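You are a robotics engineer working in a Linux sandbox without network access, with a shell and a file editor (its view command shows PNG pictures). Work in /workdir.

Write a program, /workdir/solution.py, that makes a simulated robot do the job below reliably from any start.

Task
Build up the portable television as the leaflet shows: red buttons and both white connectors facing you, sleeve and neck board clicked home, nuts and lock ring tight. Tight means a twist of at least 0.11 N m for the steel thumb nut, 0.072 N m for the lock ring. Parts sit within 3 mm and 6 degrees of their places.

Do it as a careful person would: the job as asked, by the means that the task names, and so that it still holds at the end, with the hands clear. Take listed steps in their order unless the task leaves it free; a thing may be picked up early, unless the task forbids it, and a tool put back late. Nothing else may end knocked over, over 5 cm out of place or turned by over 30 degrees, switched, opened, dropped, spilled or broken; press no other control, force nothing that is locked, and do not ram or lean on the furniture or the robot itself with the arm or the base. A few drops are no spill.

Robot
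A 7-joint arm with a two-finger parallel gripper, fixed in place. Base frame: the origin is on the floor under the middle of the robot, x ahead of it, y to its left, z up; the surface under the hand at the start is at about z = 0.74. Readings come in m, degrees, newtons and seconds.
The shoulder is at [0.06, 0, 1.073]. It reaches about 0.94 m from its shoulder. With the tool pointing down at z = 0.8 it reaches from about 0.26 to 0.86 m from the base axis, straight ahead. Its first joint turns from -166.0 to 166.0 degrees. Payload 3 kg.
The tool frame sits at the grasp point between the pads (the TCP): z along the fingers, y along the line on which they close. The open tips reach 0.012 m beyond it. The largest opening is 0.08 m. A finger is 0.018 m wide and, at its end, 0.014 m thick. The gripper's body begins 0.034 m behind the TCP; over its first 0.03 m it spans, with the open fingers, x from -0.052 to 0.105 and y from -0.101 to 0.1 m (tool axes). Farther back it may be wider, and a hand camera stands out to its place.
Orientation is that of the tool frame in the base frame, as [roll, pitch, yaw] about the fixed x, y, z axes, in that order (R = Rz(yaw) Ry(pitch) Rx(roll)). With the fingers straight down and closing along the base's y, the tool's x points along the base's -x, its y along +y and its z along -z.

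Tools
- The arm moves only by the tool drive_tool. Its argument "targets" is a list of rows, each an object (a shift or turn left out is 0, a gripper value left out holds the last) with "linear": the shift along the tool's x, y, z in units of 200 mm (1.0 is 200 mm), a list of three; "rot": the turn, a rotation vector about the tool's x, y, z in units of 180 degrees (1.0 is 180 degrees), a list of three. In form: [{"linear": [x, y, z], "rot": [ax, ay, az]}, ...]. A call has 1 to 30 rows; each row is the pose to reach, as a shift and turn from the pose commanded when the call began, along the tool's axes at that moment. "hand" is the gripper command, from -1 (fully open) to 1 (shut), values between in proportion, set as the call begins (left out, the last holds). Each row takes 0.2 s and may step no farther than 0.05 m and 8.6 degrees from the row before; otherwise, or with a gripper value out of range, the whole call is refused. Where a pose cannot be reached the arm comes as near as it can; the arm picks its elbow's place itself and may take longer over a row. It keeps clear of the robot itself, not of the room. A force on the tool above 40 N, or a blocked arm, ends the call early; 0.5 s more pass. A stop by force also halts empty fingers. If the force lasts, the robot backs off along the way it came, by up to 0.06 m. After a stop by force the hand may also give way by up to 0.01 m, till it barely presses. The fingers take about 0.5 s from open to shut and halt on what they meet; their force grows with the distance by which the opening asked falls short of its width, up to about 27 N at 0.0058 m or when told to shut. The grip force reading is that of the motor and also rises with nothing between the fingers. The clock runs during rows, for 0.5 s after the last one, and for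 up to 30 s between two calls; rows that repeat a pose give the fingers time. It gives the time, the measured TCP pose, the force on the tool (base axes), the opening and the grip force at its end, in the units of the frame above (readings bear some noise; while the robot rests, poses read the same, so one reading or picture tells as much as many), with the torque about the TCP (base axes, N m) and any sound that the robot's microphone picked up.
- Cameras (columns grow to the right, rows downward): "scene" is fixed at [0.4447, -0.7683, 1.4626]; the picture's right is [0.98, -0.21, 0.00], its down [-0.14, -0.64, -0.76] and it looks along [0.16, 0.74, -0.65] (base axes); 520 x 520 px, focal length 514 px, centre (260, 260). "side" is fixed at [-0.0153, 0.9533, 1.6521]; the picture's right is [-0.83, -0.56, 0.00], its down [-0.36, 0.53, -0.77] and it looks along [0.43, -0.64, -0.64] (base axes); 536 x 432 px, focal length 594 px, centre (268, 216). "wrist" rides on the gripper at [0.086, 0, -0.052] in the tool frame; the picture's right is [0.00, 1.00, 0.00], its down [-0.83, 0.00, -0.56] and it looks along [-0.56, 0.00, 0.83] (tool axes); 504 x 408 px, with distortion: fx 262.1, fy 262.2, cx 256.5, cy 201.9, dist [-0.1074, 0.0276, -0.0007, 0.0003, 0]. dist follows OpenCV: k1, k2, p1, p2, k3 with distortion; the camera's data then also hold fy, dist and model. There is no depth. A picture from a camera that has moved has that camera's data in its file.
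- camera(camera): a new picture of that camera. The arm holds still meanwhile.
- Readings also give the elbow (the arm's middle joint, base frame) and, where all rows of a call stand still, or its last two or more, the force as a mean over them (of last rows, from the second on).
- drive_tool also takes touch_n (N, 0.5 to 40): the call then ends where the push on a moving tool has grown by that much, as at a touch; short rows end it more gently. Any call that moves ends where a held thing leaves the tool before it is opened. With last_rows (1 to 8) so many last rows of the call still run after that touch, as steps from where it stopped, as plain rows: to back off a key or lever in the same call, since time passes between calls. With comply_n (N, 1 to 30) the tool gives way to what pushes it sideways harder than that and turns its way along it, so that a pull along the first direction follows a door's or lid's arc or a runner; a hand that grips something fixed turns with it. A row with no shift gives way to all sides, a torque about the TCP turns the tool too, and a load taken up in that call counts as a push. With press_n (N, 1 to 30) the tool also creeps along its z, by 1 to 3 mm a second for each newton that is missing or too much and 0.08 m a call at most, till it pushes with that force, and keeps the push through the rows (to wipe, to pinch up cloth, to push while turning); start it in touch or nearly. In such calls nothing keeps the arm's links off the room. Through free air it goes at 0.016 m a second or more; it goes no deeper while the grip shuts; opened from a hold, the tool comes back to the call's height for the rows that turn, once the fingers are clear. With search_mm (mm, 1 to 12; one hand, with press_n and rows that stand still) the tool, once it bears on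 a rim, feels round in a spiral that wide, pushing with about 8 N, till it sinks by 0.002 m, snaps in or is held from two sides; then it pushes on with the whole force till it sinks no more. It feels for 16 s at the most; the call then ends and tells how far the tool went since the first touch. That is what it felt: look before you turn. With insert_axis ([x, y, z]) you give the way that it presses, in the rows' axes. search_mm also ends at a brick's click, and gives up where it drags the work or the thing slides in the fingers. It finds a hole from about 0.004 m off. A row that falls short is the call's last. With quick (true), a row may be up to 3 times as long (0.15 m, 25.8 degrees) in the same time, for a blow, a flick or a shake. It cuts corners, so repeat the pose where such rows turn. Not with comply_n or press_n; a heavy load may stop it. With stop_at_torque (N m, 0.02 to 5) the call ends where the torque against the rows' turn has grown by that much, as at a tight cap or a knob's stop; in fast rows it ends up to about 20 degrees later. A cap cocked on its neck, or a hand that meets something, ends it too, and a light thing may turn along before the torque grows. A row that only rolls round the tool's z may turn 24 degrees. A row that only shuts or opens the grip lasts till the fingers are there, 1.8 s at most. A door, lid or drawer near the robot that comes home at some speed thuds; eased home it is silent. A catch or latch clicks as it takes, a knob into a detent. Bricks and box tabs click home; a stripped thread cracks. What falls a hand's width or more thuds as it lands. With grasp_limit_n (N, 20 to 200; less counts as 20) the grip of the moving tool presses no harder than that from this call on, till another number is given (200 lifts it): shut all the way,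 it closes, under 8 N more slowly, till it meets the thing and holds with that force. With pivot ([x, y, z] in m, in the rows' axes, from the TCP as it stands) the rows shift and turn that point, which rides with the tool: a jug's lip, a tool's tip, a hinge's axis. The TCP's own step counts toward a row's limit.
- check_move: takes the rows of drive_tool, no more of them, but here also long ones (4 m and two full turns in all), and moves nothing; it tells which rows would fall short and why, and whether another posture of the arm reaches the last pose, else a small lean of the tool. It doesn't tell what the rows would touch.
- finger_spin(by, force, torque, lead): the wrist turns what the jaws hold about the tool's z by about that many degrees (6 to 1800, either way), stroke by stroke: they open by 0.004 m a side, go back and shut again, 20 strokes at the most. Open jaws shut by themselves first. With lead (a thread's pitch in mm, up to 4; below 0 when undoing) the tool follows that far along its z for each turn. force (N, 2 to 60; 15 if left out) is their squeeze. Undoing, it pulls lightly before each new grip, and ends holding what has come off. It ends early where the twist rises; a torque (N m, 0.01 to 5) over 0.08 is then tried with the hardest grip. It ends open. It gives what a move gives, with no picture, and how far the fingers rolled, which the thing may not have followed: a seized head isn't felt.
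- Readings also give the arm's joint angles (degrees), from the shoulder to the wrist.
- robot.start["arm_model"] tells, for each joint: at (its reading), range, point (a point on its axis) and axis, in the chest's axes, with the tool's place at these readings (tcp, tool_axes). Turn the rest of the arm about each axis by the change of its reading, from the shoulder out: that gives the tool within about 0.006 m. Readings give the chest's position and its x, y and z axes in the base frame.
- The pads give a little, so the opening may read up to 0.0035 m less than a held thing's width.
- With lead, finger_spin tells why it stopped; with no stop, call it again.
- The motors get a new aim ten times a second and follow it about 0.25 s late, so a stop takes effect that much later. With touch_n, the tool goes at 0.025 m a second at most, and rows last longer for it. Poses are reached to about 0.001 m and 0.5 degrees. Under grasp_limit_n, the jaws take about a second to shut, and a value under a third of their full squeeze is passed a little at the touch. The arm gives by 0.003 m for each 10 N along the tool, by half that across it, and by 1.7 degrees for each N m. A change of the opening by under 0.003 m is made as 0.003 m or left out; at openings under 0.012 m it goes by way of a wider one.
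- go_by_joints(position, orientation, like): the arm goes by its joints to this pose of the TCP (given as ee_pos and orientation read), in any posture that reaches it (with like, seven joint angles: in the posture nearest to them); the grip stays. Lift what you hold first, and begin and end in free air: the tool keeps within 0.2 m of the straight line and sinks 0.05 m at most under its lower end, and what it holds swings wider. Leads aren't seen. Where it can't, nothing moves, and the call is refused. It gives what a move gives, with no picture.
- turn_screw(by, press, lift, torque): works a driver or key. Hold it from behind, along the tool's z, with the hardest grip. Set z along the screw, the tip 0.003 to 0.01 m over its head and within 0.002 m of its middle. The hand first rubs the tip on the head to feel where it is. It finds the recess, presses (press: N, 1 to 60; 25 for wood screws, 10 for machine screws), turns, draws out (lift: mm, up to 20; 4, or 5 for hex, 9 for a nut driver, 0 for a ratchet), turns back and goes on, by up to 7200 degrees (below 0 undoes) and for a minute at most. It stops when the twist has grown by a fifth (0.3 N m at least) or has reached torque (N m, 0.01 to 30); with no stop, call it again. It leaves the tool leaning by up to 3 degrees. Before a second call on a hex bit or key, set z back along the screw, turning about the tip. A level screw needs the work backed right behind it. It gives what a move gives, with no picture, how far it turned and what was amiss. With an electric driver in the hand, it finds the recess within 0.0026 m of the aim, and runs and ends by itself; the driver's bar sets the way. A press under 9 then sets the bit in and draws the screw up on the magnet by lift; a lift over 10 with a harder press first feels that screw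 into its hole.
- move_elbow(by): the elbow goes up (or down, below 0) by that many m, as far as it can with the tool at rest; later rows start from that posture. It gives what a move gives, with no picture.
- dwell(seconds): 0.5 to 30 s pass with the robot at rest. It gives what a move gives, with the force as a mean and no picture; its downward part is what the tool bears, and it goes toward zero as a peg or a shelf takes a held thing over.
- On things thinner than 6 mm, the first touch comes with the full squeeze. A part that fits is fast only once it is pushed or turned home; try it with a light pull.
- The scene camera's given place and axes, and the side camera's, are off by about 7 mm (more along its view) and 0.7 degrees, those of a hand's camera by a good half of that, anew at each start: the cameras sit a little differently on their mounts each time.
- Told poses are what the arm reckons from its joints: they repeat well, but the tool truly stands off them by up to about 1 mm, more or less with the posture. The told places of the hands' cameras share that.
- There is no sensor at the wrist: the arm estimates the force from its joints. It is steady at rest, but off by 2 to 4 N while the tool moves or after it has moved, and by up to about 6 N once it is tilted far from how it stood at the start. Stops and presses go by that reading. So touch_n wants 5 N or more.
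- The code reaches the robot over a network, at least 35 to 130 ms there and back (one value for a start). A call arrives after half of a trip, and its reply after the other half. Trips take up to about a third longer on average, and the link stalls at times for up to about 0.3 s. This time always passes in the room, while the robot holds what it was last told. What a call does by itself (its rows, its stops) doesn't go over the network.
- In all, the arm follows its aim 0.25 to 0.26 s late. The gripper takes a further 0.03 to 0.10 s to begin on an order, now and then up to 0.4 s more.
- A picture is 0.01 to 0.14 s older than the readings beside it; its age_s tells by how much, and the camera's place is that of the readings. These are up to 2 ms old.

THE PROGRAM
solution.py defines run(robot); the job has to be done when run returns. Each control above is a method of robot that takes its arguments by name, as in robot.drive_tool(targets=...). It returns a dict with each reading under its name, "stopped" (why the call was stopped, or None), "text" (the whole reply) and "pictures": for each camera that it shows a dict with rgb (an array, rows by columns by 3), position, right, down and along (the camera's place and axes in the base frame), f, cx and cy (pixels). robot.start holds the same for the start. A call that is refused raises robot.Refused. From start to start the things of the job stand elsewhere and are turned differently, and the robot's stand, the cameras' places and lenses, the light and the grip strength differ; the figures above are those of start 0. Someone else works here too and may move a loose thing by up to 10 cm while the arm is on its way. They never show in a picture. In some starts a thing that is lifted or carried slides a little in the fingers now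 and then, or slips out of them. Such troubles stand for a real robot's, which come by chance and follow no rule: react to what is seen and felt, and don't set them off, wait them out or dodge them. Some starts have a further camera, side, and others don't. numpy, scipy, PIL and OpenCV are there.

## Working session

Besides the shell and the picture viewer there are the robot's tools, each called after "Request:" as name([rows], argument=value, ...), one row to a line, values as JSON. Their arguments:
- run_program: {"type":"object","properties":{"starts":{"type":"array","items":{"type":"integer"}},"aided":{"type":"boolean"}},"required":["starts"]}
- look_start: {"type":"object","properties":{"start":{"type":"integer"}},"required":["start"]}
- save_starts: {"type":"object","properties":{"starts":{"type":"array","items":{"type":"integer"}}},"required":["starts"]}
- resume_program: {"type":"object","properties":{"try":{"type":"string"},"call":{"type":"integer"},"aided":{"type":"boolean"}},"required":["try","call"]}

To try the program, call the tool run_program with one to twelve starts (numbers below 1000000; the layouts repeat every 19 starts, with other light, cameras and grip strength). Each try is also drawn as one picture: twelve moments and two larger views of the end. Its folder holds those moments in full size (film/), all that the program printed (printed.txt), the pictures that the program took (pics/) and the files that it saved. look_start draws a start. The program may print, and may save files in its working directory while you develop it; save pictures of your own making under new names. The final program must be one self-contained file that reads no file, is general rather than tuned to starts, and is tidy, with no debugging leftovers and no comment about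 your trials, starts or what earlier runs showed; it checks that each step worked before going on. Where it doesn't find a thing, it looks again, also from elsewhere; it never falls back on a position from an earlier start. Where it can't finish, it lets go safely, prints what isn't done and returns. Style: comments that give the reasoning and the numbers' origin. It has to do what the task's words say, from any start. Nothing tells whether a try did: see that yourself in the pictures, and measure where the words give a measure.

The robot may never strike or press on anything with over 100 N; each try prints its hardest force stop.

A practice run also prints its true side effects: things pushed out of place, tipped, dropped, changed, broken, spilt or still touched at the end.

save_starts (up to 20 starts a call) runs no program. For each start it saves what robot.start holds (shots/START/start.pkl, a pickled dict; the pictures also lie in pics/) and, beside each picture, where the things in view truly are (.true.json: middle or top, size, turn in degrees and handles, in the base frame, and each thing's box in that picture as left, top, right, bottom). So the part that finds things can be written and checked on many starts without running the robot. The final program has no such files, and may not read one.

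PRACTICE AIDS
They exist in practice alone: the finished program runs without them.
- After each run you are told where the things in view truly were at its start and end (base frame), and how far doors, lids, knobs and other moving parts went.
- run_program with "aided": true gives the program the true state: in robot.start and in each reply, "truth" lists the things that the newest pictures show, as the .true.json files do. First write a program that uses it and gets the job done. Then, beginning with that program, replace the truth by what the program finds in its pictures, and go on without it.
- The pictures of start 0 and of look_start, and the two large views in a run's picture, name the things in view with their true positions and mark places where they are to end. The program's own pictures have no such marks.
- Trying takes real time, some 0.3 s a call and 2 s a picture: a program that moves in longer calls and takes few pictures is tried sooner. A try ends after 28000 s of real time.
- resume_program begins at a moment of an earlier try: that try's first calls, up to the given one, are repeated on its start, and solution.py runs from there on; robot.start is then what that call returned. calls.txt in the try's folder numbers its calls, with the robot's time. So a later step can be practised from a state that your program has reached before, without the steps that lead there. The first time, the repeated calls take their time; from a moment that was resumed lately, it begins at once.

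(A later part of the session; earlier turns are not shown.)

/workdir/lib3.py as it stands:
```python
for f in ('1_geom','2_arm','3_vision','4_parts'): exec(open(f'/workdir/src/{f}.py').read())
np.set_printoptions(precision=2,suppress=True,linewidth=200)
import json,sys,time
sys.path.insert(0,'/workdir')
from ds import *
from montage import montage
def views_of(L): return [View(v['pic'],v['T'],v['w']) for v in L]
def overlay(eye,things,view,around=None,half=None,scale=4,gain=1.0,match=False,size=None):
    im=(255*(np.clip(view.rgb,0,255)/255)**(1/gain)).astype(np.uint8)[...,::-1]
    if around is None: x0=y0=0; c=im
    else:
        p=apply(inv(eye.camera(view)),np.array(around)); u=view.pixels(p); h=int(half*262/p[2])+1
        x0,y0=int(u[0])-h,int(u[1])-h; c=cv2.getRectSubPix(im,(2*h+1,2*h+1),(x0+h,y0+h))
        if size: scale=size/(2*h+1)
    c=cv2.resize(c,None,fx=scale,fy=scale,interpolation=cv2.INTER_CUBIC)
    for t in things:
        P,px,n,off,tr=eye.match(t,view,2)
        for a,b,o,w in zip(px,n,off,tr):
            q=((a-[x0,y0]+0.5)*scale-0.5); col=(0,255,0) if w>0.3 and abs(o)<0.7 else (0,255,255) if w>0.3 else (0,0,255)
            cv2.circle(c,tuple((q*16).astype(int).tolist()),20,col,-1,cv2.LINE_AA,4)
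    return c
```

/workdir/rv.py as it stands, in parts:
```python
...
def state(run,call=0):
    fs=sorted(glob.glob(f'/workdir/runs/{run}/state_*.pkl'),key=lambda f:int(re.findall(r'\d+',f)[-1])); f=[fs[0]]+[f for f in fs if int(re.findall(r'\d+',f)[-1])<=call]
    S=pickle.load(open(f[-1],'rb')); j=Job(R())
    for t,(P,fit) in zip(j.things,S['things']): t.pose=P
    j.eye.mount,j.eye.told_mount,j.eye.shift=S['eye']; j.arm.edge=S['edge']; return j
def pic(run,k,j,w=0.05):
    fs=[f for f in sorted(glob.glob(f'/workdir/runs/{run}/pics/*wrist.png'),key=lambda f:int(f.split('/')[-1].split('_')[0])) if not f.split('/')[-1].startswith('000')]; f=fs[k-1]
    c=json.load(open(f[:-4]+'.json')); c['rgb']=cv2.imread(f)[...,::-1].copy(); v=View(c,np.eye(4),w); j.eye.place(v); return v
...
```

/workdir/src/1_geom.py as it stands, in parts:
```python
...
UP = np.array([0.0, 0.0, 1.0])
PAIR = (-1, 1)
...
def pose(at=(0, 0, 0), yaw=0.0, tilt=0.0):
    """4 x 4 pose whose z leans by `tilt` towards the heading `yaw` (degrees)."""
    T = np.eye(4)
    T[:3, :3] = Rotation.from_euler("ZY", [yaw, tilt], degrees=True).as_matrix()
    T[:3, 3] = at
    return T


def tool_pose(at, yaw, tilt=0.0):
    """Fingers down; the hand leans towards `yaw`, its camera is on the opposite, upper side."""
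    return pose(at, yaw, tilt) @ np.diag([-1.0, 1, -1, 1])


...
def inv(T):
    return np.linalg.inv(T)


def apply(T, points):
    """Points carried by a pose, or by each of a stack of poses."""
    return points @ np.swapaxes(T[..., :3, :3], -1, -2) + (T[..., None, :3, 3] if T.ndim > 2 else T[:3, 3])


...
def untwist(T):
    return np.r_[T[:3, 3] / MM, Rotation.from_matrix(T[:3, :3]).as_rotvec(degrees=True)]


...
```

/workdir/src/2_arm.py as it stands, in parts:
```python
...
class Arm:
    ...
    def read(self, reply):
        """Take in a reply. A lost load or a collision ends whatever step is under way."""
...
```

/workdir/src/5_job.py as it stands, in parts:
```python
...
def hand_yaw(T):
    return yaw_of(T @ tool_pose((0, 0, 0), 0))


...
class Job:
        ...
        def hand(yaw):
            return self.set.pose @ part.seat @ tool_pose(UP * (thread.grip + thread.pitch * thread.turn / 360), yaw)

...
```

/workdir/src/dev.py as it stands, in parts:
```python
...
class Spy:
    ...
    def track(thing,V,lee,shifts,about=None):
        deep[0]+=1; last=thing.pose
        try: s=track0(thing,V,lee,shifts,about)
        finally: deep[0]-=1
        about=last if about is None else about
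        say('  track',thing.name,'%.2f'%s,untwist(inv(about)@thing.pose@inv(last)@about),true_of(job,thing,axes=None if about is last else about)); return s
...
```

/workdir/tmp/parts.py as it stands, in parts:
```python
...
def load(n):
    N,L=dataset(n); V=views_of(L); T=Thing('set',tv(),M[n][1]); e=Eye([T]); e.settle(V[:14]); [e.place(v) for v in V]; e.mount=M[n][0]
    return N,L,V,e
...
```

```bash
cd /workdir; cat src/3_vision.py src/4_parts.py
```

```text
# ---------------------------------------------------------------- seeing

def hand_shape(opening):
    """What the hand hides in its own pictures: the fingers, 1 mm larger all round, and the body."""
    half = opening / MM / 2
    return [Solid(-60, -33, (22, 100, 0))] + [
        Solid(z0, z1, (10.5, thick, 0), at=(0, side * (half + out)))
        for side in (-1, 1) for z0, z1, thick, out in ((-10, 13, 8.5, 7), (-21, -10, 11, 12), (-34, -21, 11, 18))]


class View:
    """A picture of the hand camera, with the gradients that edge finding needs."""

    def __init__(self, picture, tool, opening):
        self.rgb = cv2.GaussianBlur(np.asarray(picture["rgb"], np.float32), (0, 0), 0.6)
        u, _, v = np.linalg.svd(np.array([picture[k] for k in ("right", "down", "along")]).T)
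        self.told = pose(picture["position"])
        self.told[:3, :3] = u @ v
        self.focal = np.array([picture["f"], picture.get("fy", picture["f"])])
        self.centre = np.array([picture["cx"], picture["cy"]])
        self.distortion = picture.get("dist", [0] * 5)
        self.hand = Thing("hand", hand_shape(opening), tool)
        self.gx, self.gy = gradients(self.rgb)
        self.grain = 2 * np.median(norm(self.gx))       # gradients well above this are edges
        self.bearings = bearings(self.gx, self.gy, self.grain)

    def pixels(self, p):
        """Where points of the camera's frame lie in the picture; far outside if they are off its field."""
        k1, k2, p1, p2, k3 = self.distortion
        x, y = np.moveaxis(np.clip(p[..., :2] / np.maximum(p[..., 2:], 0.01), -1.6, 1.6), -1, 0)
        r2 = x * x + y * y
        g = 1 + r2 * (k1 + r2 * (k2 + r2 * k3)) + 2 * (p1 * y + p2 * x)
        return np.stack([x * g + p2 * r2, y * g + p1 * r2], -1) * self.focal + self.centre

    def shows(self, pixels):
        return ((pixels > 3) & (pixels < np.array(self.rgb.shape[1::-1]) - 4)).all(-1)


def gradients(rgb):
    return [cv2.Scharr(rgb, -1, dx, 1 - dx, scale=1 / 32) for dx in (1, 0)]


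def bearings(gx, gy, grain):
    """For each pixel the doubled direction across its edge, of length 1 at clear edges and 0 in flat
    places. It does not depend on contrast or its sign, which mirrors and the light keep changing."""
    xx, yy, xy = (cv2.GaussianBlur(cv2.transform(a * b, np.ones((1, 3))), (0, 0), 1) for a, b in ((gx, gx), (gy, gy), (gx, gy)))
    return np.stack([xx - yy, 2 * xy], -1) / (xx + yy + np.float32(grain) ** 2)[..., None]


def doubled(n):
    return np.stack([n[..., 0] ** 2 - n[..., 1] ** 2, 2 * n[..., 0] * n[..., 1]], -1)


def sample(image, pixels, how=cv2.INTER_LINEAR):
    return cv2.remap(image, pixels.astype(np.float32), None, how)


class Eye:
    """Finds things by laying their lines over the edges in the hand camera's pictures."""

    def __init__(self, things):
        self.things = things
        self.mount = None       # the camera's true pose in the tool frame
        self.told_mount = None
        self.shift = None       # by which all told camera places differ from the told tool poses

    def settle(self, views):
        """Learn how told camera places and tool poses belong together. From then on a picture's tool pose
        is taken from its camera place, since that is read at the moment of the picture."""
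        tools, told = np.array([v.hand.pose for v in views]), np.array([v.told for v in views])
        level = np.broadcast_to(np.eye(3)[:, :2], (len(views), 3, 2))
        x = np.linalg.lstsq(np.concatenate([tools[:, :3, :3], level], 2).reshape(-1, 5),
                            (told - tools)[:, :3, 3].ravel(), rcond=None)[0]
        self.told_mount, self.shift = pose(x[:3]), np.r_[x[3:], 0]
        self.told_mount[:3, :3] = Rotation.from_matrix((inv(tools) @ told)[:, :3, :3]).mean().as_matrix()
        self.mount = self.told_mount
        for view in views:
            self.place(view)

    def place(self, view):
        view.hand.pose = moved(view.told, -self.shift) @ inv(self.told_mount)

    def camera(self, view):
        return view.hand.pose @ self.mount

    def seen(self, view, points, *also, skip=None):
        """Which base-frame points are in the picture, and hidden by no known thing."""
        camera = self.camera(view)
        clear = view.shows(view.pixels(apply(inv(camera), points)))
        for thing in {view.hand, *also, *self.things} - {skip}:
            if thing.pose is not None and clear.any():
                clear[clear] = ~thing.hides(points[clear], camera[:3, 3])
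        return clear

    def lines(self, thing, view):
        """The thing's visible line points (in its own frame), their pixels, the unit normals in the
        picture, and the pixels per mm there."""
        camera = self.camera(view)
        edges = thing.edges(camera[:3, 3])
        points, ways = edges[self.seen(view, apply(thing.pose, edges[:, 0]), thing)].swapaxes(0, 1)
        T = inv(camera) @ thing.pose
        pixels = view.pixels(apply(T, points))
        along = view.pixels(apply(T, points + ways * 0.1 * MM)) - pixels
        normals = along[:, ::-1] * [1, -1] / norm(along)[:, None]
        return points, pixels, normals, view.focal[0] * MM / apply(T, points)[:, 2]

    def match(self, thing, view, span):
        """For each visible line point the edge within `span` pixels across it: the points, their
        pixels and normals, the offsets of the edges, and how far each is to be trusted."""
        points, pixels, normals, _ = self.lines(thing, view)
        if not len(points):
            return points, pixels, normals, points[:, 0], points[:, 0]
        steps = np.arange(-span - 0.5, span + 0.6, 0.5)
        across = pixels[:, None] + steps[:, None] * normals[:, None]
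        gx, gy = (sample(g, across, cv2.INTER_CUBIC) for g in (view.gx, view.gy))
        g = norm(gx * normals[:, None, :1] + gy * normals[:, None, 1:])
        clear = dot(sample(view.bearings, across), doubled(normals)[:, None])[:, 1:-1, 0].clip(0) ** 2
        left, mid, right = g[:, :-2], g[:, 1:-1], g[:, 2:]
        clear *= (mid > left) & (mid >= right)
        best = np.arange(len(g)), np.argmax(clear * np.sqrt(mid) * np.exp(-2 * (steps[1:-1] / span) ** 2), 1)
        peak = (right - left)[best] / np.maximum((2 * mid - left - right)[best], 1e-6) / 4
        return points, pixels, normals, steps[1:-1][best[1]] + peak.clip(-0.3, 0.3), clear[best]

    def fit(self, thing, views, leeway, spans=(3, 2, 1.5, 1.5), mount=(0,) * 6, about=None):
        """Move the thing, and the camera on its mount, until lines and edges agree (Gauss-Newton with
        Cauchy weights). `leeway` and `mount` say how far each may be off along and about its own axes
        (mm, degrees), or those of `about`. Gives the share of its lines that lie on edges."""
        leeway = np.r_[leeway, mount].astype(float)
        free = np.flatnonzero(leeway)
        about = thing.pose if about is None else about
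        start, x, hits = (inv(about) @ thing.pose, self.mount), np.zeros(12), np.zeros(0)

        def placed(x):
            return about @ twist(x[:6]) @ start[0], start[1] @ twist(x[6:])

        for span in spans:
            rows = []
            for view in views:
                points, pixels, normals, offsets, trust = self.match(thing, view, span)
                slopes = [dot(view.pixels(apply(inv(view.hand.pose @ m) @ p, points)) - pixels, normals) * 100
                          for p, m in (placed(x + 0.01 * unit) for unit in np.eye(12)[free])]
                rows.append(np.column_stack([offsets, trust, *slopes]))
            rows = np.concatenate(rows)
            offsets, trust, J, step = rows[:, 0], rows[:, 1], rows[:, 2:], np.zeros(len(free))
            for _ in range(8):
                weights = trust / (1 + ((offsets - J @ step) / (0.3 * span)) ** 2)
                step = np.linalg.solve(J.T * weights @ J + np.diag(leeway[free] ** -2),
                                       J.T * weights @ offsets - x[free] / leeway[free] ** 2)
            x[free] += step
            thing.pose, self.mount = placed(x)
            hits = trust * np.exp(-(offsets - J @ step) ** 2)
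        return hits.sum() / (len(hits) + 5)

    def track(self, thing, view, leeway, starts, about=None):
        """Fit the thing from where it was and from poses that are off that by `starts` (mm, degrees), since
        a fit from a few mm away may settle on the wrong rim. Keeps the best, with a small bonus for
        where it was, and gives how sure it is."""
        last, fits = thing.pose, []
        about = last if about is None else about
        for start in [(0,) * 6, *starts]:
            there = about @ twist(start)
            thing.pose = there @ inv(about) @ last
            fits.append((self.fit(thing, [view], leeway, (5, 3, 2, 1.5), about=there) + 0.03 * (not fits), thing.pose))
        sure, thing.pose = max(fits, key=lambda fit: fit[0])
        return sure

    def aim(self, thing, view):
        """Turn a thing that is round but for its last solid, its mark. That has too few lines to be sought by
        them; but its top has the hue of the thing's own top, and what lies on both sides of it has not."""
        body, mark = Thing("body", thing.solids[:-1], thing.pose), thing.solids[-1]
        rim, turns = mark.rims["t"][0][:, 0] + UP * 0.3 * MM, np.arange(0, 360, 2)
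        top = np.concatenate([rim.mean(0) + (rim - rim.mean(0)) * share for share in (0.45, 0.85)])
        points = apply(np.array([thing.pose @ pose(yaw=turn) for turn in turns]), top)

        def hue(points):
            rgb = np.log(sample(view.rgb, view.pixels(apply(inv(self.camera(view)), points))) + 8)
            return rgb - rgb.mean(-1, keepdims=True)

        own = np.median(hue(apply(thing.pose, body.solids[-1].rims["t"][0][None, :, 0] * (0.93, 0.93, 1)))[0], 0)
        clear = self.seen(view, points.reshape(-1, 3), body, skip=thing).reshape(points.shape[:2])
        alike = (clear / (1 + (norm(hue(points) - own) / 0.1) ** 2)).mean(1)
        width = int(np.degrees(2 * mark.low[1] / norm(mark.frame[:2, 3])) / 2)
        beside = np.maximum(np.roll(alike, width), np.roll(alike, -width))
        thing.pose = thing.pose @ pose(yaw=turns[np.argmax(alike - beside)])

    def plan(self, views, frame, half, cell, skip):
        """The pictures' edges as they would lie in the xy plane of `frame`, in a grid of cells. Edges
        that truly lie in that plane add up over the pictures; the others smear out."""
        x, y = np.meshgrid(*(np.arange(-n, n + 1) * cell for n in half))
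        grid = apply(frame, np.stack([x, y, 0 * x], -1)).astype(np.float32)
        coarse = cv2.resize(grid, None, fx=0.2, fy=0.2)
        total, weight = np.zeros(x.shape + (2,), np.float32), np.full(x.shape, 0.2, np.float32)
        for view in views:
            back = inv(self.camera(view)).astype(np.float32)
            sharp = np.minimum(view.focal[0] * cell / norm(apply(back, coarse)), 1)
            clear = self.seen(view, coarse.reshape(-1, 3), skip=skip).reshape(sharp.shape)
            if clear.any():
                share = cv2.resize(np.float32(clear * sharp ** 2), x.shape[::-1])
                flat = sample(view.rgb, view.pixels(apply(back, grid)))
                total += share[..., None] * bearings(*gradients(flat), view.grain)
                weight += share
        return total / weight[..., None]

    def guesses(self, thing, views, frame, half, cell, turns):
        """Poses within `half` (m) of `frame` at which the thing's top rims lie on edges, best first."""
        rims = [(s.z1, rim) for s in thing.solids if s.lines for rim in s.rims["t"]]
        half, margin = (np.ones(2) * half / cell).astype(int), int(thing.reach / cell) + 1
        scores = np.zeros((len(turns), 2 * half[1] + 1, 2 * half[0] + 1), np.float32)
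        for z in {z for z, _ in rims}:
            edges = self.plan(views, frame @ pose(UP * z), half + margin, cell, thing)
            marks = np.concatenate([rim for height, rim in rims if height == z])
            for score, turn in zip(scores, turns):
                points, ways = apply(pose(yaw=turn), marks).swapaxes(0, 1)
                pattern = np.zeros((2 * margin + 1, 2 * margin + 1, 2), np.float32)
                np.add.at(pattern, tuple(np.rint(points[:, 1::-1] / cell + margin).astype(int).T), -doubled(ways))
                score += cv2.matchTemplate(edges, pattern, cv2.TM_CCORR)
        best = scores.max(0)
        rows, columns = np.nonzero(best == cv2.dilate(best, np.ones((margin, margin))))
        order = np.argsort(-best[rows, columns])
        for r, c in zip(rows[order], columns[order]):
            yield frame @ pose(((c - half[0]) * cell, (r - half[1]) * cell, 0), turns[scores[:, r, c].argmax()])

    def vacant(self, thing, at):
        """Whether the thing could lie at this pose without running into another, or a small one inside another."""
        return all(other.distance(apply(at, thing.skin), 0.01).min() > -1.5 * MM
                   and (thing.reach > 0.05 or other.reach > 0.05 or norm((at - other.pose)[:3, 3]) > 0.02)
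                   for other in self.things if other is not thing and other.pose is not None)

    def find(self, thing, views, frame, half, turns=None, tries=5):
        """Put the thing where it is best seen within `half` (m) of `frame`. Gives how sure that is."""
        turns = turns or range(0, thing.period or 1, 10 if thing.reach < 0.05 else 5)
        guesses = self.guesses(thing, views, frame, half, max(1.5 * MM, thing.reach / 25), turns)
        best, thing.pose = (0, None), None
        for guess in itertools.islice((g for g in guesses if self.vacant(thing, g)), tries):
            thing.pose = guess
            sure = self.fit(thing, views, (3, 3, 0, 0, 0, 10 * bool(thing.period)), (4, 3, 2))
            best = max(best, (sure * self.likeness(thing, views), thing.pose), key=lambda b: b[0])
        sure, thing.pose = best
        return sure

    def likeness(self, thing, views):
        """From 0 to 1, how well the shares of red and blue on the thing's top suit it. Light and camera
        make a colour paler or deeper, and their cast shifts the shares by up to about 0.05."""
        if not thing.tint:
            return 1
        (radius, z), found = thing.tint[0], [np.zeros((0, 3))]
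        points = apply(thing.pose, np.array([radius * heading(a) + UP * (z + 0.3) for a in range(0, 360, 20)]) * MM)
        for view in views:
            pixels = view.pixels(apply(inv(self.camera(view)), points))
            found.append(sample(view.rgb, pixels[None])[0][self.seen(view, points, thing)])
        rgb = np.concatenate(found)
        if not len(rgb):
            return 0
        shade = np.median(rgb / (rgb.sum(1, keepdims=True) + 1), 0)[::2] - 1 / 3
        paler_or_deeper = np.linspace(0.4, 1.5, 12)[:, None] * (np.array(thing.tint[1]) - 1 / 3)
        return 1 / (1 + (norm(shade - paler_or_deeper).min() / 0.055) ** 4)
# ---------------------------------------------------------------- the things of the job
# Sizes are in mm, as measured in close pictures. The set's frame has its origin under the neck, x away
# from the side with the buttons and y away from the speaker. Each part is given as it sits in the set.

STUDS = [(-50, -145.2), (50, -145.2)]
STUD_TIP, POST_TOP, PLUG_TOP = 20.4, 24.7, 232.1
RACK = pose((0.09, 0.04, 0.008))        # the button board's foot, on the peg board
PEG_LEVEL = 0.02                        # at which the rings lie on their pegs


def television():
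    bezel = dict(size=(100, 147.3, 10.5), at=(-7.4, -37.5))
    solids = [Solid(0, 5, lines="", **bezel), Solid(4, 21, hole=(97, 144.3, 7.5), lines="f", **bezel),
              Solid(5, 54, (66, 84, 21), lines=""), Solid(54, 110, (65, 82, 21), top=29, lines=""),
              Solid(110, 150, 26, top=11, lines=""), Solid(150.3, 222.6, 11, lines="bs"), Solid(222.6, PLUG_TOP, 8)]
    for i, k in itertools.product(PAIR, PAIR):      # the tube's brass lugs on their pillars
        solids += [Solid(38.6, 40.1, (15.6, 8.2, 0), at=(68 * i, 85.1 * k), yaw=45 * i * k, lines="t"),
                   Solid(5, 38.6, 5.8, at=(76 * i, 93 * k), lines="s")]
    solids += [Solid(105, 121.5, (6.9, 4.9, 0), at=32 * heading(a), yaw=a, lines="f") for a in (0, 120, 240)]
    for at in STUDS:
        solids += [Solid(5, 11.9, 7.9, at=at), Solid(11.9, STUD_TIP, 2.1, at=at, lines="fs")]
    solids += [Solid(5, POST_TOP, (4.6, 3.9, 0), at=(-92.1, 30.2 * k), lines="ts") for k in PAIR]
    return Thing("television", solids)


def peg_board():
    solids = [Solid(0, 8, (110, 100, 0), lines="t")]
    for at in itertools.product((-70, 10), (-70, 0, 70)):
        solids += [Solid(8, 20, 18, at=at, lines=""), Solid(20, 25, 13, at=at, lines="t")]
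    return Thing("peg board", solids + [Solid(8, 28, (4.3, 4.5, 0), at=(90, 40 + 30 * k), lines="") for k in PAIR])


def leaflet():
    """The card with its prop, from the middle of its foot. It slopes by 60 degrees, and is found by
    the lines that part its pictures: three rows, and short pieces of the columns."""
    marks = [(s, 0, (0.5, 211, 0)) for s in (7, 101, 190)] + [(55, y, (10, 0.5, 0)) for y in (-211, -41, 121.5, 211)]
    marks += [(145, y * k, (10, 0.5, 0)) for y in (41, 121.5, 211) for k in PAIR]
    lines = [Solid(s * 0.866, s * 0.866 + 0.1, size, at=(s / 2 - 1, y), lines="t") for s, y, size in marks]
    return Thing("leaflet", [Solid(0, 285, (165, 216, 0), top=(1, 216, 0), at=(165, 0), lines="")] + lines)


def tray():
    return Thing("tray", [Solid(0, 29.5, (74, 59, 6), hole=(72, 57, 4), lines="t")])


def wall():
    return Thing("wall", [Solid(0, 900, (100, 900, 0), at=(100, 0), lines="")])


class Thread:
    """`pitch` in mm. `turn`: the degrees still to go until just short of tight, from the thread's length.
    `grip`: the TCP's height over the foot while turning (mm), at which the fingertips keep off what lies under it.
    `torque`: the twist to end with, well over what the task asks, since the arm only estimates it."""

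    def __init__(self, pitch, turn, grip, torque):
        self.pitch, self.turn, self.grip, self.torque = pitch * MM, turn, grip * MM, torque


class Part(Thing):
    """A loose part; lengths in mm.
    seat:  where its foot ends in the set.
    low:   how far down the hand brings its foot; from there it drops, or is pushed or screwed home.
           On the neck the hand's body would meet the plug if it went lower.
    grip:  the TCP's height over its foot, and the opening read there.
    entry: the height at which it meets its guide.
    turns: the hand's headings at which it can be gripped; slack: how far off its middle.
    body:  "round" or "square" if only its last solid, a connector or lug, tells its heading."""

    def __init__(self, name, solids, seat, low, grip, entry=PLUG_TOP, turns=range(0, 360, 15), slack=4,
                 period=360, body=None, tint=None, thread=None, snaps=False):
        super().__init__(name, solids, period=period, tint=tint)
        self.seat, self.entry, self.low = pose(np.array(seat) * MM), entry * MM, low * MM
        self.grip, self.width = np.array(grip) * MM
        self.turns, self.slack = [turn % 360 for turn in turns], slack * MM
        self.body, self.thread, self.snaps = body, thread, snaps
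        self.placed = None      # once it is on its guide for good: the tool's pose then, in the set's frame
        self.fitted = False


def loose_parts():
    """In the leaflet's order."""
    switches = [s for y in (-17, 0, 17) for s in (Solid(19.5, 26, (1.6, 3.9, 0), at=(-2.4, y), lines="ts"),
                                                  Solid(21, 24.5, (2, 1.7, 0), at=(-6, y), lines=""))]
    holes = [Solid(2, 2.01, 3.1, at=(x, 0), lines="t") for x, _ in STUDS]
    tabs = [Solid(0, 2.8, (5, 4, 0), at=(25 * k, 0), lines="t") for k in PAIR]
    tints = {"brown": (0.46, 0.24), "blue": (0.26, 0.42), "white": (0.34, 0.325)}
    return [
        Part("button board", [Solid(0, 40, (0.6, 30.1, 0), lines="fs")] + switches,
             (-92.1, 0, 4), 14, (40, 59.5), POST_TOP, turns=(0, 180)),
        Part("speaker", [Solid(0, 2, (59, 25, 0), lines="t"), Solid(2, 15, (32, 22, 22), top=13, lines=""),
                         Solid(15, 27.7, 16.1, lines="ts")] + holes,
             (0, STUDS[0][1], 11.9), 11.9, (27, 33.3), STUD_TIP, period=180, tint=((8, 27.7), (0.4, 0.24))),
        *(Part("thumb nut", [Solid(0, 16.2, 9, hole=2.5, lines="t")],
               (*at, 13.7), 18, (17, 17), STUD_TIP, period=0, tint=((6, 16), (0.33, 0.33)),
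               thread=Thread(0.8, 2120, 21.5, 0.16)) for at in STUDS),
        Part("degaussing loop", [Solid(2, 5, (77, 94.2, 35.6), hole=(68.2, 85.3, 26.8), lines="t")],
             (0, 0, 40), 40, (13.5, 7), period=180),
        Part("yoke", [Solid(0, 6, 36, lines="f"), Solid(6, 32.5, 34, top=21, lines=""), Solid(32.5, 40.5, 24.1),
                      Solid(40.5, 52.3, 15.4, hole=11.6, lines="ts"),
                      Solid(25, 34.3, (5.4, 12.9, 0), at=(-29.8, 0), lines="ts")],
             (0, 0, 121.6), 143.5, (58, 30.4), turns=range(0, 360, 45), body="round"),
        Part("clamp", [Solid(0, 10.2, 18.1, hole=15.8, lines="t"), Solid(1, 9, (4.1, 3.9, 0), at=(0, -22.1), lines="t")],
             (0, 0, 162), 184, (17.5, 34.8), turns=(45, 90, 135, 225, 270, 315), body="round"),
        Part("sleeve", [Solid(0, 3.5, 18.8, lines="bs"), Solid(3.5, 29.5, 13.5, hole=11.6, lines="ts")],
             (0, 0, 174), 174, (30, 27.5), period=0, tint=((16, 3.5), (0.32, 0.34)), snaps=True),
        *(Part(colour + " ring", [Solid(0, 3, 21.1, hole=14.8, lines="t")] + tabs, (0, 0, 177.5 + 3 * k),
               max(192.5, 180.5 + 3 * k), (9.5, 41), turns=(0, 180), period=180, tint=((18, 3), tints[colour]))
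          for k, colour in enumerate(colour for colour in tints for _ in PAIR)),
        Part("lock ring", [Solid(0, 10.7, 20.2, hole=14.9)],
             (0, 0, 195.4), 198, (15.5, 39.1), period=0, tint=((17.5, 10.7), (0.48, 0.255)),
             thread=Thread(1.5, 960, 15.5, 0.15)),
        Part("neck board", [Solid(0, 12.4, 12, lines=""), Solid(12.4, 14, (25.9, 25.9, 0), lines="t"),
                            Solid(14, 22.8, (3.5, 11, 0), at=(-20.6, 0))],
             (0, 0, 222), 222, (15, 50.8), turns=(0, 90, 180, 270), slack=15, body="square",
             tint=((12, 14), (0.21, 0.315)), snaps=True)]
```

```bash
cd /workdir; cat src/dev.py rv.py tmp/t11.py tmp/t12.py; ps aux | grep python | head; ls runs/047*/state_0.pkl; ls -la tmp/inhand.pkl
```

```text
# ---------------------------------------------------------------- development only
import pickle, time, traceback, os
np.set_printoptions(precision=1, suppress=True, linewidth=200)
NAMES={'oval speaker':'speaker','deflection yoke':'yoke','magnet sleeve':'sleeve','yoke clamp':'clamp','steel thumb nut':'thumb nut','purity ring':'brown ring','four-pole ring':'blue ring','six-pole ring':'white ring'}
LOG=open('log.txt','w')
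class Spy:
    def __init__(s,robot): s.r=robot; s.start=robot.start; s.Refused=robot.Refused; s.n=0; s.t=0; s.pics=0; s.truth=[]
    def __getattr__(s,name):
        def call(**k):
            r=getattr(s.r,name)(**k); s.n+=1; s.t=r.get('time',s.t)
            if name=='drive_tool' and len(k['targets'])==1 and -0.02<k['targets'][0]['linear'][2]<-0.005: RISE[0]=r['ee_pos'][2]-s.z
            if 'ee_pos' in r: s.z=r['ee_pos'][2]
            if name=='camera': s.pics+=1; s.truth=r.get('truth') or []
            odd=[l[:150].replace('the force on the tool changed by as much as was asked','touch').split('; the commanded')[0].split('(the read')[0] for l in r['text'].split('\n') if l.startswith(('heard','stopped')) or 'left the tool' in l or 'short' in l]
            if odd and name!='camera': say('     *',name,odd,np.array(r['ee_pos'])*1000,np.array(r['wrist_force']))
            if CONFIG.get('peek') and name=='drive_tool' and 'changed by as much' in r['text'] and JOB[0].arm.load:
                s.truth=s.r.camera(camera='wrist').get('truth') or []; a=JOB[0].arm; a.read(r)
                say('       peek foot',untwist(inv(JOB[0].set.pose)@a.load.pose)[:3],true_of(JOB[0],a.load,axes=a.pose))
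            return r
        return call
JOB=[None]
SPY=None; RISE=[0]
def say(*a): print('[%d p%d %.0fs]'%(SPY.n,SPY.pics,SPY.t),*a,file=LOG,flush=True)
def true_of(job,part,frame=None,axes=None):
    L=[t for t in SPY.truth if NAMES.get(t['name'],t['name'])==part.name]
    if not L or part.pose is None: return ''
    t=min(L,key=lambda t:norm(np.array([*t['centre'][:2],t['foot_top_z'][0]])-part.pose[:3,3]))
    P=pose((*t['centre'][:2],t['foot_top_z'][0]),t['yaw'])@pose((-0.004*('clamp' in t['name']),0.0037*('button' in t['name']),0),90)
    d=untwist(inv(frame if frame is not None else part.pose)@P)
    if axes is not None: d[:3]=axes[:3,:3].T@part.pose[:3,:3]@d[:3]
    return 'true %s yaw %.0f tilt %s'%(d[:3],wrap(d[5],part.period) if part.period else 0,[v for k,v in t.items() if 'tilt' in k or 'lean' in k][0])
def run(robot):
    global SPY
    SPY=Spy(robot); job=JOB[0]=Job(SPY); views=[]
    look0=job.look
    def look():
        views[:]=[look0()]; return views[0]
    job.look=look
    fit0,find0=job.eye.fit,job.eye.find; deep=[0]
    def find(thing,V,*a,**k):
        deep[0]+=1; last=thing.pose
        try: s=find0(thing,V,*a,**k)
        finally: deep[0]-=1
        say('  find',thing.name,len(V),'%.2f'%s,None if thing.pose is None else untwist(thing.pose if last is None else inv(last)@thing.pose)[[0,1,2,5]],true_of(job,thing) if len(V)<3 else ''); return s
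    def fit(thing,V,*a,**k):
        last=thing.pose; s=fit0(thing,V,*a,**k)
        if not deep[0]:
            about=k.get('about'); about=last if about is None else about
            say('  fit',thing.name,len(V),'%.2f'%s,untwist(inv(about)@thing.pose@inv(last)@about),true_of(job,thing,last) if isinstance(thing,Part) else '')
        return s
    track0=job.eye.track
    def track(thing,V,lee,shifts,about=None):
        deep[0]+=1; last=thing.pose
        try: s=track0(thing,V,lee,shifts,about)
        finally: deep[0]-=1
        about=last if about is None else about
        say('  track',thing.name,'%.2f'%s,untwist(inv(about)@thing.pose@inv(last)@about),true_of(job,thing,axes=None if about is last else about)); return s
    job.eye.find,job.eye.fit,job.eye.track=find,fit,track
    aim0=job.eye.aim
    def aim(thing,v):
        last=thing.pose; aim0(thing,v); say('  aim',thing.name,'%.0f'%yaw_of(inv(last)@thing.pose))
    job.eye.aim=aim
    def wrap_method(name):
        f=getattr(job,name)
        def g(*a,**k):
            if name in ('mount','mount_loop','put_down','let_go','survey'): say(' >',name.replace('_loop',''),*[x.name for x in a if isinstance(x,Thing)])
            try:
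                p0=job.arm.pose; r=f(*a,**k)
                if name=='press_rod': say('  < rod',a[0],'%.1f'%(r/MM))
                if name=='start_thread': say('  < thread',r,job.arm.force,'rise %.1f'%(RISE[0]/MM))
                return r
            except Trouble as e:
                say(' !!',name,e); raise
            finally:
                if name in('grip','lower','click'): say('  <',name,'w %.1f'%(job.arm.opening/MM),'F',job.arm.force,'yaw %.0f tilt %.0f'%(hand_yaw(job.arm.pose),tilt_of(job.arm.pose@tool_pose((0,0,0),0))),'' if not job.arm.load else 'foot %s'%untwist(inv(job.set.pose)@job.arm.load.pose)[:3])
                if name in('mount','mount_loop','survey'): save()
        setattr(job,name,g)
    def save():
        S=dict(things=[(t.pose,getattr(t,'placed',None)) for t in job.things],eye=(job.eye.mount,job.eye.told_mount,job.eye.shift),edge=job.arm.edge,aim=job.arm.aim)
        pickle.dump(S,open('state_%d.pkl'%SPY.n,'wb'))
    for name in 'survey mount mount_loop grip put_down lower click let_go press_rod start_thread'.split():
        if hasattr(job,name): wrap_method(name)
    if CONFIG.get('state'):
        survey0=job.survey
        def restore(turn=0):
            job.survey=survey0
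            S=pickle.load(open(CONFIG['state'],'rb'))
            for t,(P,f) in zip(job.things,S['things']): t.pose,t.fitted,t.placed=P,bool(np.any(f)),(f if isinstance(f,np.ndarray) else np.eye(4) if f else None)
            job.eye.mount,job.eye.told_mount,job.eye.shift=S['eye']; job.arm.edge,job.arm.aim=S['edge'],S['aim']
        job.survey=restore
    for name in ('mount','mount_loop'):
        setattr(job,name,lambda part,f=getattr(job,name): f(part) if job.parts.index(part) in CONFIG.get('only',range(99)) else None)
    if CONFIG.get('exp'): exec(open(CONFIG['exp']).read(),globals())
    try: (globals().get('main') or (lambda j: j.build()))(job)
    except Exception: traceback.print_exc(file=LOG); LOG.flush(); print(traceback.format_exc()[-120:])
    final(job); print('end %.0f s, %d pictures'%(SPY.t,SPY.pics))
def final(job):
    if not SPY.truth or CONFIG.get('exp'): return
    L={}
    for v in range(2):
        job.arm.travel(job.set.pose@tool_pose((0,-0.04,0.36),(-90,90)[v])); job.look()
        for t in SPY.truth: L[t['name'],tuple(t['centre'])]=t
    SPY.truth=list(L.values())
    for p in job.parts:
        if p.placed is not None:
            p.pose=job.set.pose@p.seat; say('END',p.name,true_of(job,p))
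"""look at a run's pictures offline"""
exec(open('/workdir/lib3.py').read()); exec(open('/workdir/src/5_job.py').read())
import pickle,glob,re
class R:
    start={'orientation':[180,0,180],'ee_pos':[0.4,0,1.1],'joint angles':[0]*7,'opening':0.08,'wrist_force':[0,0,0],'torque':[0,0,0]}
def state(run,call=0):
    fs=sorted(glob.glob(f'/workdir/runs/{run}/state_*.pkl'),key=lambda f:int(re.findall(r'\d+',f)[-1])); f=[fs[0]]+[f for f in fs if int(re.findall(r'\d+',f)[-1])<=call]
    S=pickle.load(open(f[-1],'rb')); j=Job(R())
    for t,(P,fit) in zip(j.things,S['things']): t.pose=P
    j.eye.mount,j.eye.told_mount,j.eye.shift=S['eye']; j.arm.edge=S['edge']; return j
def pic(run,k,j,w=0.05):
    fs=[f for f in sorted(glob.glob(f'/workdir/runs/{run}/pics/*wrist.png'),key=lambda f:int(f.split('/')[-1].split('_')[0])) if not f.split('/')[-1].startswith('000')]; f=fs[k-1]
    c=json.load(open(f[:-4]+'.json')); c['rgb']=cv2.imread(f)[...,::-1].copy(); v=View(c,np.eye(4),w); j.eye.place(v); return v
def files(run): return [f for f in sorted(glob.glob(f'/workdir/runs/{run}/pics/*wrist.png'),key=lambda f:int(f.split('/')[-1].split('_')[0])) if not f.split('/')[-1].startswith('000')]
def replay(run):
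    """survey of a clean run, from its pictures alone"""
    cache=f'/workdir/runs/{run}/state_0.pkl'
    if not os.path.exists(cache):
        j=Job(R()); M=pickle.load(open('/workdir/runs/045_start1905/'+sorted(os.path.basename(f) for f in glob.glob('/workdir/runs/045_start1905/state_4?.pkl'))[0],'rb'))['eye'][1]
        V=[]
        for f in files(run)[:14]:
            c=json.load(open(f[:-4]+'.json')); c['rgb']=cv2.imread(f)[...,::-1].copy(); v=View(c,np.eye(4),0.08); v.hand.pose=v.told@inv(M); V.append(v)
        j.look_round=lambda t: V[:10]; j.look_round_neck=lambda: V[10:]; j.survey()
        pickle.dump(dict(things=[(t.pose,None) for t in j.things],eye=(j.eye.mount,j.eye.told_mount,j.eye.shift),edge=j.arm.edge,aim=None),open(cache,'wb'))
    return state(run)
import os
exec(open('/workdir/rv.py').read())
# all in-hand pictures (tool over a seat at entry height) of logged and clean runs
data=[]
for d in sorted(glob.glob('runs/04[258]*')+glob.glob('runs/047*')):
    run=d.split('/')[1]; j=replay(run) if '047' in run else state(run); prev=None
    for k,f in enumerate(files(run),1):
        c=json.load(open(f[:-4]+'.json')); u,_,v=np.linalg.svd(np.array([c[x] for x in ('right','down','along')]).T); T=pose(c['position']); T[:3,:3]=u@v
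        T=inv(j.set.pose)@moved(T,-j.eye.shift)@inv(j.eye.told_mount)
        for i in (0,1,2,3):
            p=j.parts[i]
            if norm(T[:2,3]-p.seat[:2,3])<0.008 and abs(T[2,3]-p.entry-0.012-p.grip)<0.003: data.append((run,k,i))
pickle.dump(data,open('tmp/inhand.pkl','wb')); print(len(data))
agent     8933  0.0  0.0   4320  2648 ?        S    10:03   0:00 grep python
runs/047_start100016/state_0.pkl
runs/047_start100017/state_0.pkl
runs/047_start100018/state_0.pkl
runs/047_start100019/state_0.pkl
runs/047_start100020/state_0.pkl
runs/047_start100022/state_0.pkl
runs/047_start100025/state_0.pkl
runs/047_start100026/state_0.pkl
runs/047_start100029/state_0.pklcat: tmp/t12.py: No such file or directory
ls: cannot access 'tmp/inhand.pkl': No such file or directory
```

```bash
cd /workdir; cat /tmp/bash_jobs.1000/bc3097c12b7e/cmd 2>/dev/null | head -60; ls /tmp/bash_jobs.1000/bc3097c12b7e; ls runs/047_start100031 | head -30; ls runs/047*/state_0.pkl | wc -l; cat an.py | head -40
```

```text
pid
stderr
stdout
waiter
calls.txt
film
film.png
pics
printed.txt
solution.py
10
"""anomalies of a run, compactly"""
import sys,re,glob
import numpy as np
def nums(s): return [float(x) for x in re.findall(r'-?\d+\.?\d*',s)]
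for d in sorted(glob.glob(f'/workdir/runs/{sys.argv[1]}*')):
    print('==',d.split('/')[-1]); cur=''; out=[]; catches=0; low={}; stage=''
    for l in open(d+'/log.txt'):
        l=re.sub(r' +',' ',l.rstrip()).replace('[ ','[').replace(' ]',']').replace('-0. ','0 ').replace('0. ','0 ').replace('0.]','0]').replace('drive_tool ','').replace("stopped in row ","r")
        head,_,b=l.partition('] '); head=head[1:].rsplit(' ',1)[0]
        say=lambda x: print(' ',head,cur[:6],x[:135])
        if b.startswith('> mount'): cur=b[8:]; catches=0; stage='pick'
        elif b.startswith('> put_down'): pass
        elif b.startswith('!!') and 'mount' in b or b.startswith('!! surv') or b.startswith('!! put'): say(b)
        elif b.startswith('*'):
            if 'touch' in b and 'limit' not in b: catches+=1
            elif 'snap' in b or 'rose to the torque' in b: pass
            else: say(b)
        elif b.startswith('< lower'):
            if catches>2: say('catches %d %s'%(catches,b))
        elif b.startswith('< grip'): catches=0
        elif b.startswith(('track','fit','END')):
            m=re.match(r'(track|fit|END) ([a-z ]+?) (?:(\d+) )?(?:(\d\.\d\d) \[(.*?)\])? ?(?:true \[(.*?)\] yaw (\S+) tilt (\S+))?$',b)
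            if not m: continue
            kind,name,n,s,x,t,yaw,tilt=m.groups(); x=np.array(nums(x or '0 0 0 0 0 0')); t=np.array(nums(t or '0 0 0'))
            if name in('television','peg board','leaflet','tray'):
                if name=='television' and n=='4' and np.abs(x).max()>0.7: say(b)
                continue
            bad=np.abs(t).max()>(2.2 if 'loop' not in name or kind=='END' else 4) or abs(float(yaw or 0))>3 or float(tilt or 0)>2.5
            if kind!='END': bad|=float(s)<0.3 or (kind=='fit' and np.abs(x).max()>2.5)
            if bad: say(b)
        elif not l.startswith('['): print(l[:150])
```

```bash
cd /workdir; for i in $(seq 1 55); do [ -f /tmp/bash_jobs.1000/bc3097c12b7e/rc ] && break; sleep 10; done; cat /tmp/bash_jobs.1000/bc3097c12b7e/stdout /tmp/bash_jobs.1000/bc3097c12b7e/stderr; cat tmp/t12.py
```

```text
125
17

real	12m47.382s
user	12m38.349s
sys	0m4.975s
exec(open('/workdir/rv.py').read())
ims=[]
for run,k,i in pickle.load(open('tmp/inhand.pkl','rb')):
    if i not in (2,3): continue
    j=state(run); p=j.parts[i]; v=pic(run,k,j,p.width); j.things[:]=[p]; T=v.hand.pose
    p.pose=P=T@inv(tool_pose(UP*p.grip,0))
    s=j.eye.track(p,v,(1,0.3,1,0,0,0),[(3*k,0,0,0,0,0) for k in PAIR],T); x=untwist(inv(T)@p.pose@inv(P)@T)
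    if abs(x[0])>1.3 or abs(x[2])>1.1 or len(ims)<3:
        im=overlay(j.eye,[p],v,apply(P,UP*0.010),0.016,gain=1.5,size=220)[:220,:220]
        ims.append(cv2.putText(np.ascontiguousarray(im),'%s %d %.1f %.1f %.2f'%(run[-4:],k,x[0],x[2],s),(2,12),0,0.42,(0,255,255)))
print(len(ims)); ims=ims[:21]; ims+=[ims[0]*0]*(-len(ims)%7)
cv2.imwrite('tmp/a.png',np.vstack([np.hstack(ims[i:i+7]) for i in range(0,len(ims),7)]))
```

View /workdir/tmp/a.png

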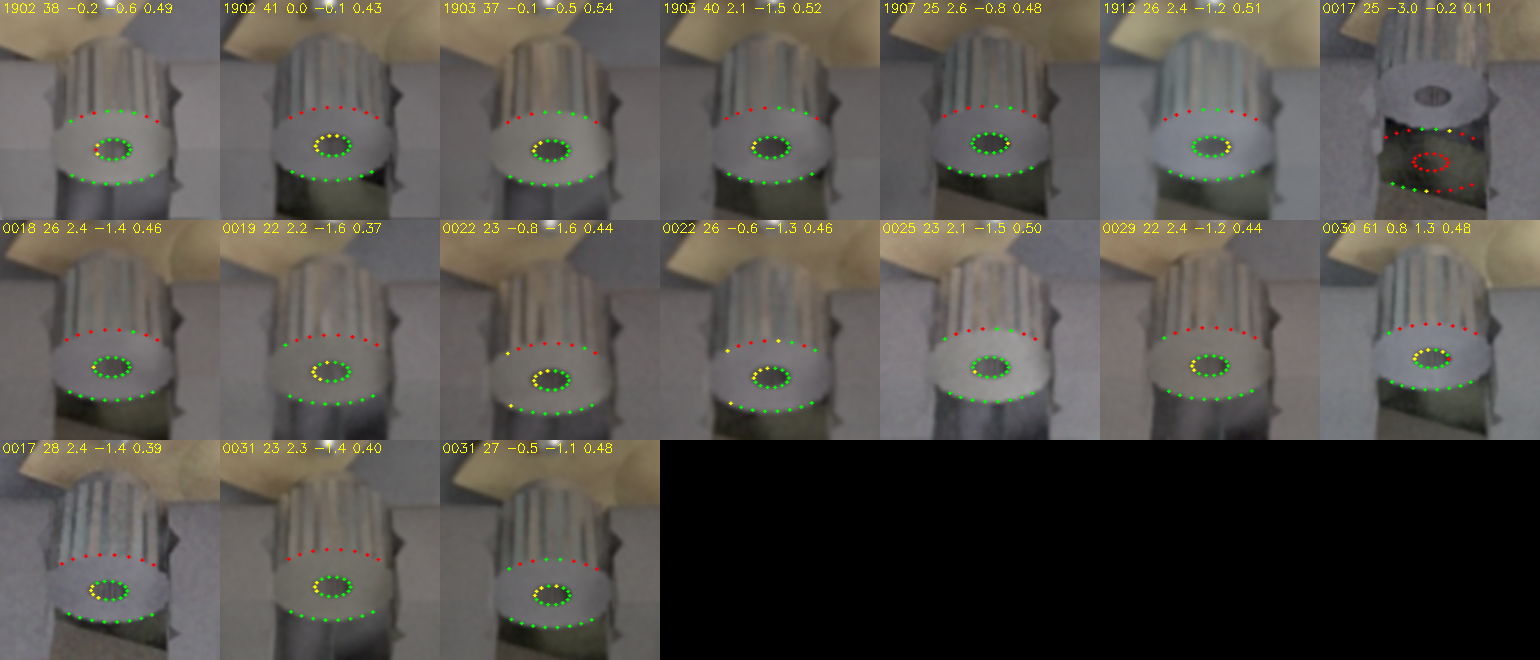

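```bash
cd /workdir; cat runs/047_start100031/printed.txt; sed -n 1,140p runs/047_start100031/calls.txt | cut -c1-170 | sed -n 40,135p
```

```text
button board: it does not go down to its seat
button board: it is not where it was
button board: it is not where it was
button board: it is not where it was
button board: it is not where it was
Not done: button board, speaker, thumb nut, thumb nut, degaussing loop, yoke, clamp, sleeve, brown ring, brown ring, blue ring, blue ring, white ring, white ring, lock ring, neck board
40 48.2 s camera
41 49.7 s drive_tool
42 50.7 s dwell
43 50.7 s camera
44 81.7 s drive_tool
45 86.0 s go_by_joints
46 87.0 s dwell
47 87.0 s camera
48 88.3 s drive_tool
49 89.8 s drive_tool
50 91.3 s drive_tool
51 92.2 s drive_tool
52 93.1 s drive_tool
53 96.7 s go_by_joints
54 98.2 s drive_tool
55 99.2 s dwell
56 99.3 s camera
57 100.3 s drive_tool
58 101.9 s drive_tool
59 102.7 s drive_tool
60 103.4 s drive_tool
61 104.6 s drive_tool
62 105.4 s drive_tool
63 106.1 s drive_tool
64 107.5 s drive_tool
65 108.3 s drive_tool
66 109.0 s drive_tool
67 110.4 s drive_tool
68 111.1 s drive_tool
69 111.9 s drive_tool
70 113.0 s drive_tool
71 113.7 s drive_tool
72 114.4 s drive_tool
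73 115.6 s drive_tool
74 116.4 s drive_tool
75 117.1 s drive_tool
76 118.7 s drive_tool
77 119.4 s drive_tool
78 120.2 s drive_tool
79 121.8 s drive_tool
80 122.5 s drive_tool
81 123.2 s drive_tool
82 124.2 s drive_tool
83 125.0 s drive_tool
84 125.7 s drive_tool
85 127.2 s drive_tool
86 128.0 s drive_tool
87 128.7 s drive_tool
88 129.8 s drive_tool
89 130.5 s drive_tool
90 131.2 s drive_tool
91 132.5 s drive_tool
92 133.2 s drive_tool
93 134.0 s drive_tool
94 135.2 s drive_tool
95 135.9 s drive_tool
96 137.0 s drive_tool
97 138.9 s go_by_joints
98 139.6 s drive_tool
99 141.4 s drive_tool
100 142.3 s drive_tool
101 143.3 s drive_tool
102 146.1 s go_by_joints
103 147.2 s dwell
104 147.2 s camera
105 149.0 s go_by_joints
106 150.0 s dwell
107 150.0 s camera
108 152.9 s go_by_joints
109 154.0 s dwell
110 154.0 s camera
111 156.1 s go_by_joints
112 157.1 s dwell
113 157.2 s camera
114 160.1 s go_by_joints
115 161.1 s dwell
116 161.2 s camera
117 164.0 s go_by_joints
118 165.1 s dwell
119 165.1 s camera
120 170.1 s go_by_joints
121 171.1 s dwell
122 171.2 s camera
123 173.2 s go_by_joints
124 174.3 s dwell
125 174.3 s camera
126 175.9 s go_by_joints
127 176.9 s dwell
128 176.9 s camera
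129 180.0 s go_by_joints
130 181.0 s dwell
131 181.1 s camera
132 187.6 s go_by_joints
133 188.4 s drive_tool
134 189.4 s dwell
135 189.4 s camera
```

```bash
cd /workdir; cat > tmp/t13.py <<'E'
exec(open('/workdir/rv.py').read())
ims=[]
for run,k,i in pickle.load(open('tmp/inhand.pkl','rb')):
    if i!=0: continue
    j=state(run); p=j.parts[i]; v=pic(run,k,j,p.width); j.things[:]=[p]; T=v.hand.pose
    yaw=hand_yaw(inv(j.set.pose)@T)
    p.pose=P=T@inv(tool_pose(UP*p.grip,round(yaw/180)*180))
    slides = [(3 * k, 0, 0, 0, 0, 0) for k in PAIR] + [(0, 0, 0, 0, 0, 10 * k) for k in PAIR]
    s=j.eye.track(p,v,(1,0.3,1,0,0,3),slides,T); x=untwist(inv(T)@p.pose@inv(P)@T)
    print(run,k,round(yaw),np.round(x,1),round(s,2))
    if abs(x[0])>1.3 or abs(x[2])>1.1 or len(ims)<2 or '0031' in run:
        im=overlay(j.eye,[p],v,apply(P,UP*0.020),0.04,gain=1.5,size=380)[:380,:380]
        ims.append(cv2.putText(np.ascontiguousarray(im),'%s %d %.1f %.1f %.2f'%(run[-4:],k,x[0],x[2],s),(2,12),0,0.42,(0,255,255)))
print(len(ims)); ims=ims[:12]; ims+=[ims[0]*0]*(-len(ims)%4)
cv2.imwrite('tmp/a.png',np.vstack([np.hstack(ims[i:i+4]) for i in range(0,len(ims),4)]))
E
python3 tmp/t13.py
```

```text
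042_start1902 16 0 [ 0.1 -0.1 -0.2 -0.   0.  -0.2] 0.53
042_start1903 16 0 [ 0.4 -0.1 -0.2  0.   0.   0.1] 0.56
042_start1904 16 0 [ 0.1  0.1  0.6 -0.  -0.  -0.2] 0.5
042_start1909 16 0 [-0.1 -0.  -0.3  0.   0.  -0.1] 0.5
042_start1913 16 0 [-1.6  0.1  0.2 -0.   0.   0.8] 0.42
042_start1914 16 0 [-0.1  0.   0.5  0.   0.   0.4] 0.49
042_start1915 16 0 [-0.8  0.2 -0.2 -0.   0.  -0.1] 0.51
042_start1917 16 0 [ 0.1 -0.   0.3  0.  -0.  -0.3] 0.49
045_start1905 16 0 [ 0.4  0.  -0.3  0.  -0.  -0.1] 0.51
045_start1907 16 0 [-0.5  0.   0.  -0.  -0.   0.3] 0.52
045_start1908 16 0 [ 0.2 -0.1 -0.1  0.  -0.   0.1] 0.47
045_start1911 16 0 [-0.2 -0.2  0.2 -0.   0.  -1.4] 0.44
045_start1912 16 0 [ 0.1  0.1 -0.2  0.  -0.  -0.5] 0.52
045_start1916 16 0 [ 1.1 -0.1 -0.2 -0.  -0.  -0.5] 0.43
045_start1918 16 0 [ 0.5  0.   0.4 -0.  -0.   0.4] 0.47
045_start1919 16 0 [-0.1 -0.1  0.2  0.   0.   0.1] 0.53
047_start100016 16 0 [-1.2 -0.2 -0.1 -0.   0.  -0.4] 0.48
047_start100017 16 0 [ 0.5  0.  -0.3 -0.   0.   0.1] 0.52
047_start100018 16 0 [-1.1 -0.  -0.3  0.  -0.   0.1] 0.51
047_start100019 16 0 [-0.2 -0.3 -0.4  0.   0.   0.2] 0.5
047_start100020 16 0 [-0.1  0.1  0.3  0.  -0.   0. ] 0.52
047_start100025 16 0 [ 0.   0.   0.5 -0.  -0.   0.8] 0.46
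047_start100026 16 0 [-1.1 -0.1 -0.4 -0.   0.   0.3] 0.44
047_start100029 16 0 [ 0.3 -0.4 -0.5  0.   0.  -0.7] 0.53
047_start100030 16 0 [-1.5  0.1  0.1  0.   0.   1.2] 0.5
047_start100031 16 0 [ 0.1 -0.2  0.2 -0.  -0.   2.2] 0.41
047_start100033 16 0 [ 0.2 -0.4 -0.7  0.  -0.  -0.3] 0.54
048_start100017 16 0 [ 1.  -0.2 -0.2  0.   0.  -0.5] 0.47
048_start100026 16 0 [-0.2 -0.1 -0.  -0.  -0.   0.1] 0.5
048_start100030 16 0 [-0.7  0.4  0.2  0.   0.   0.1] 0.56
048_start100031 16 0 [-0.8 -0.1 -0.  -0.   0.  -0.2] 0.49
6
```

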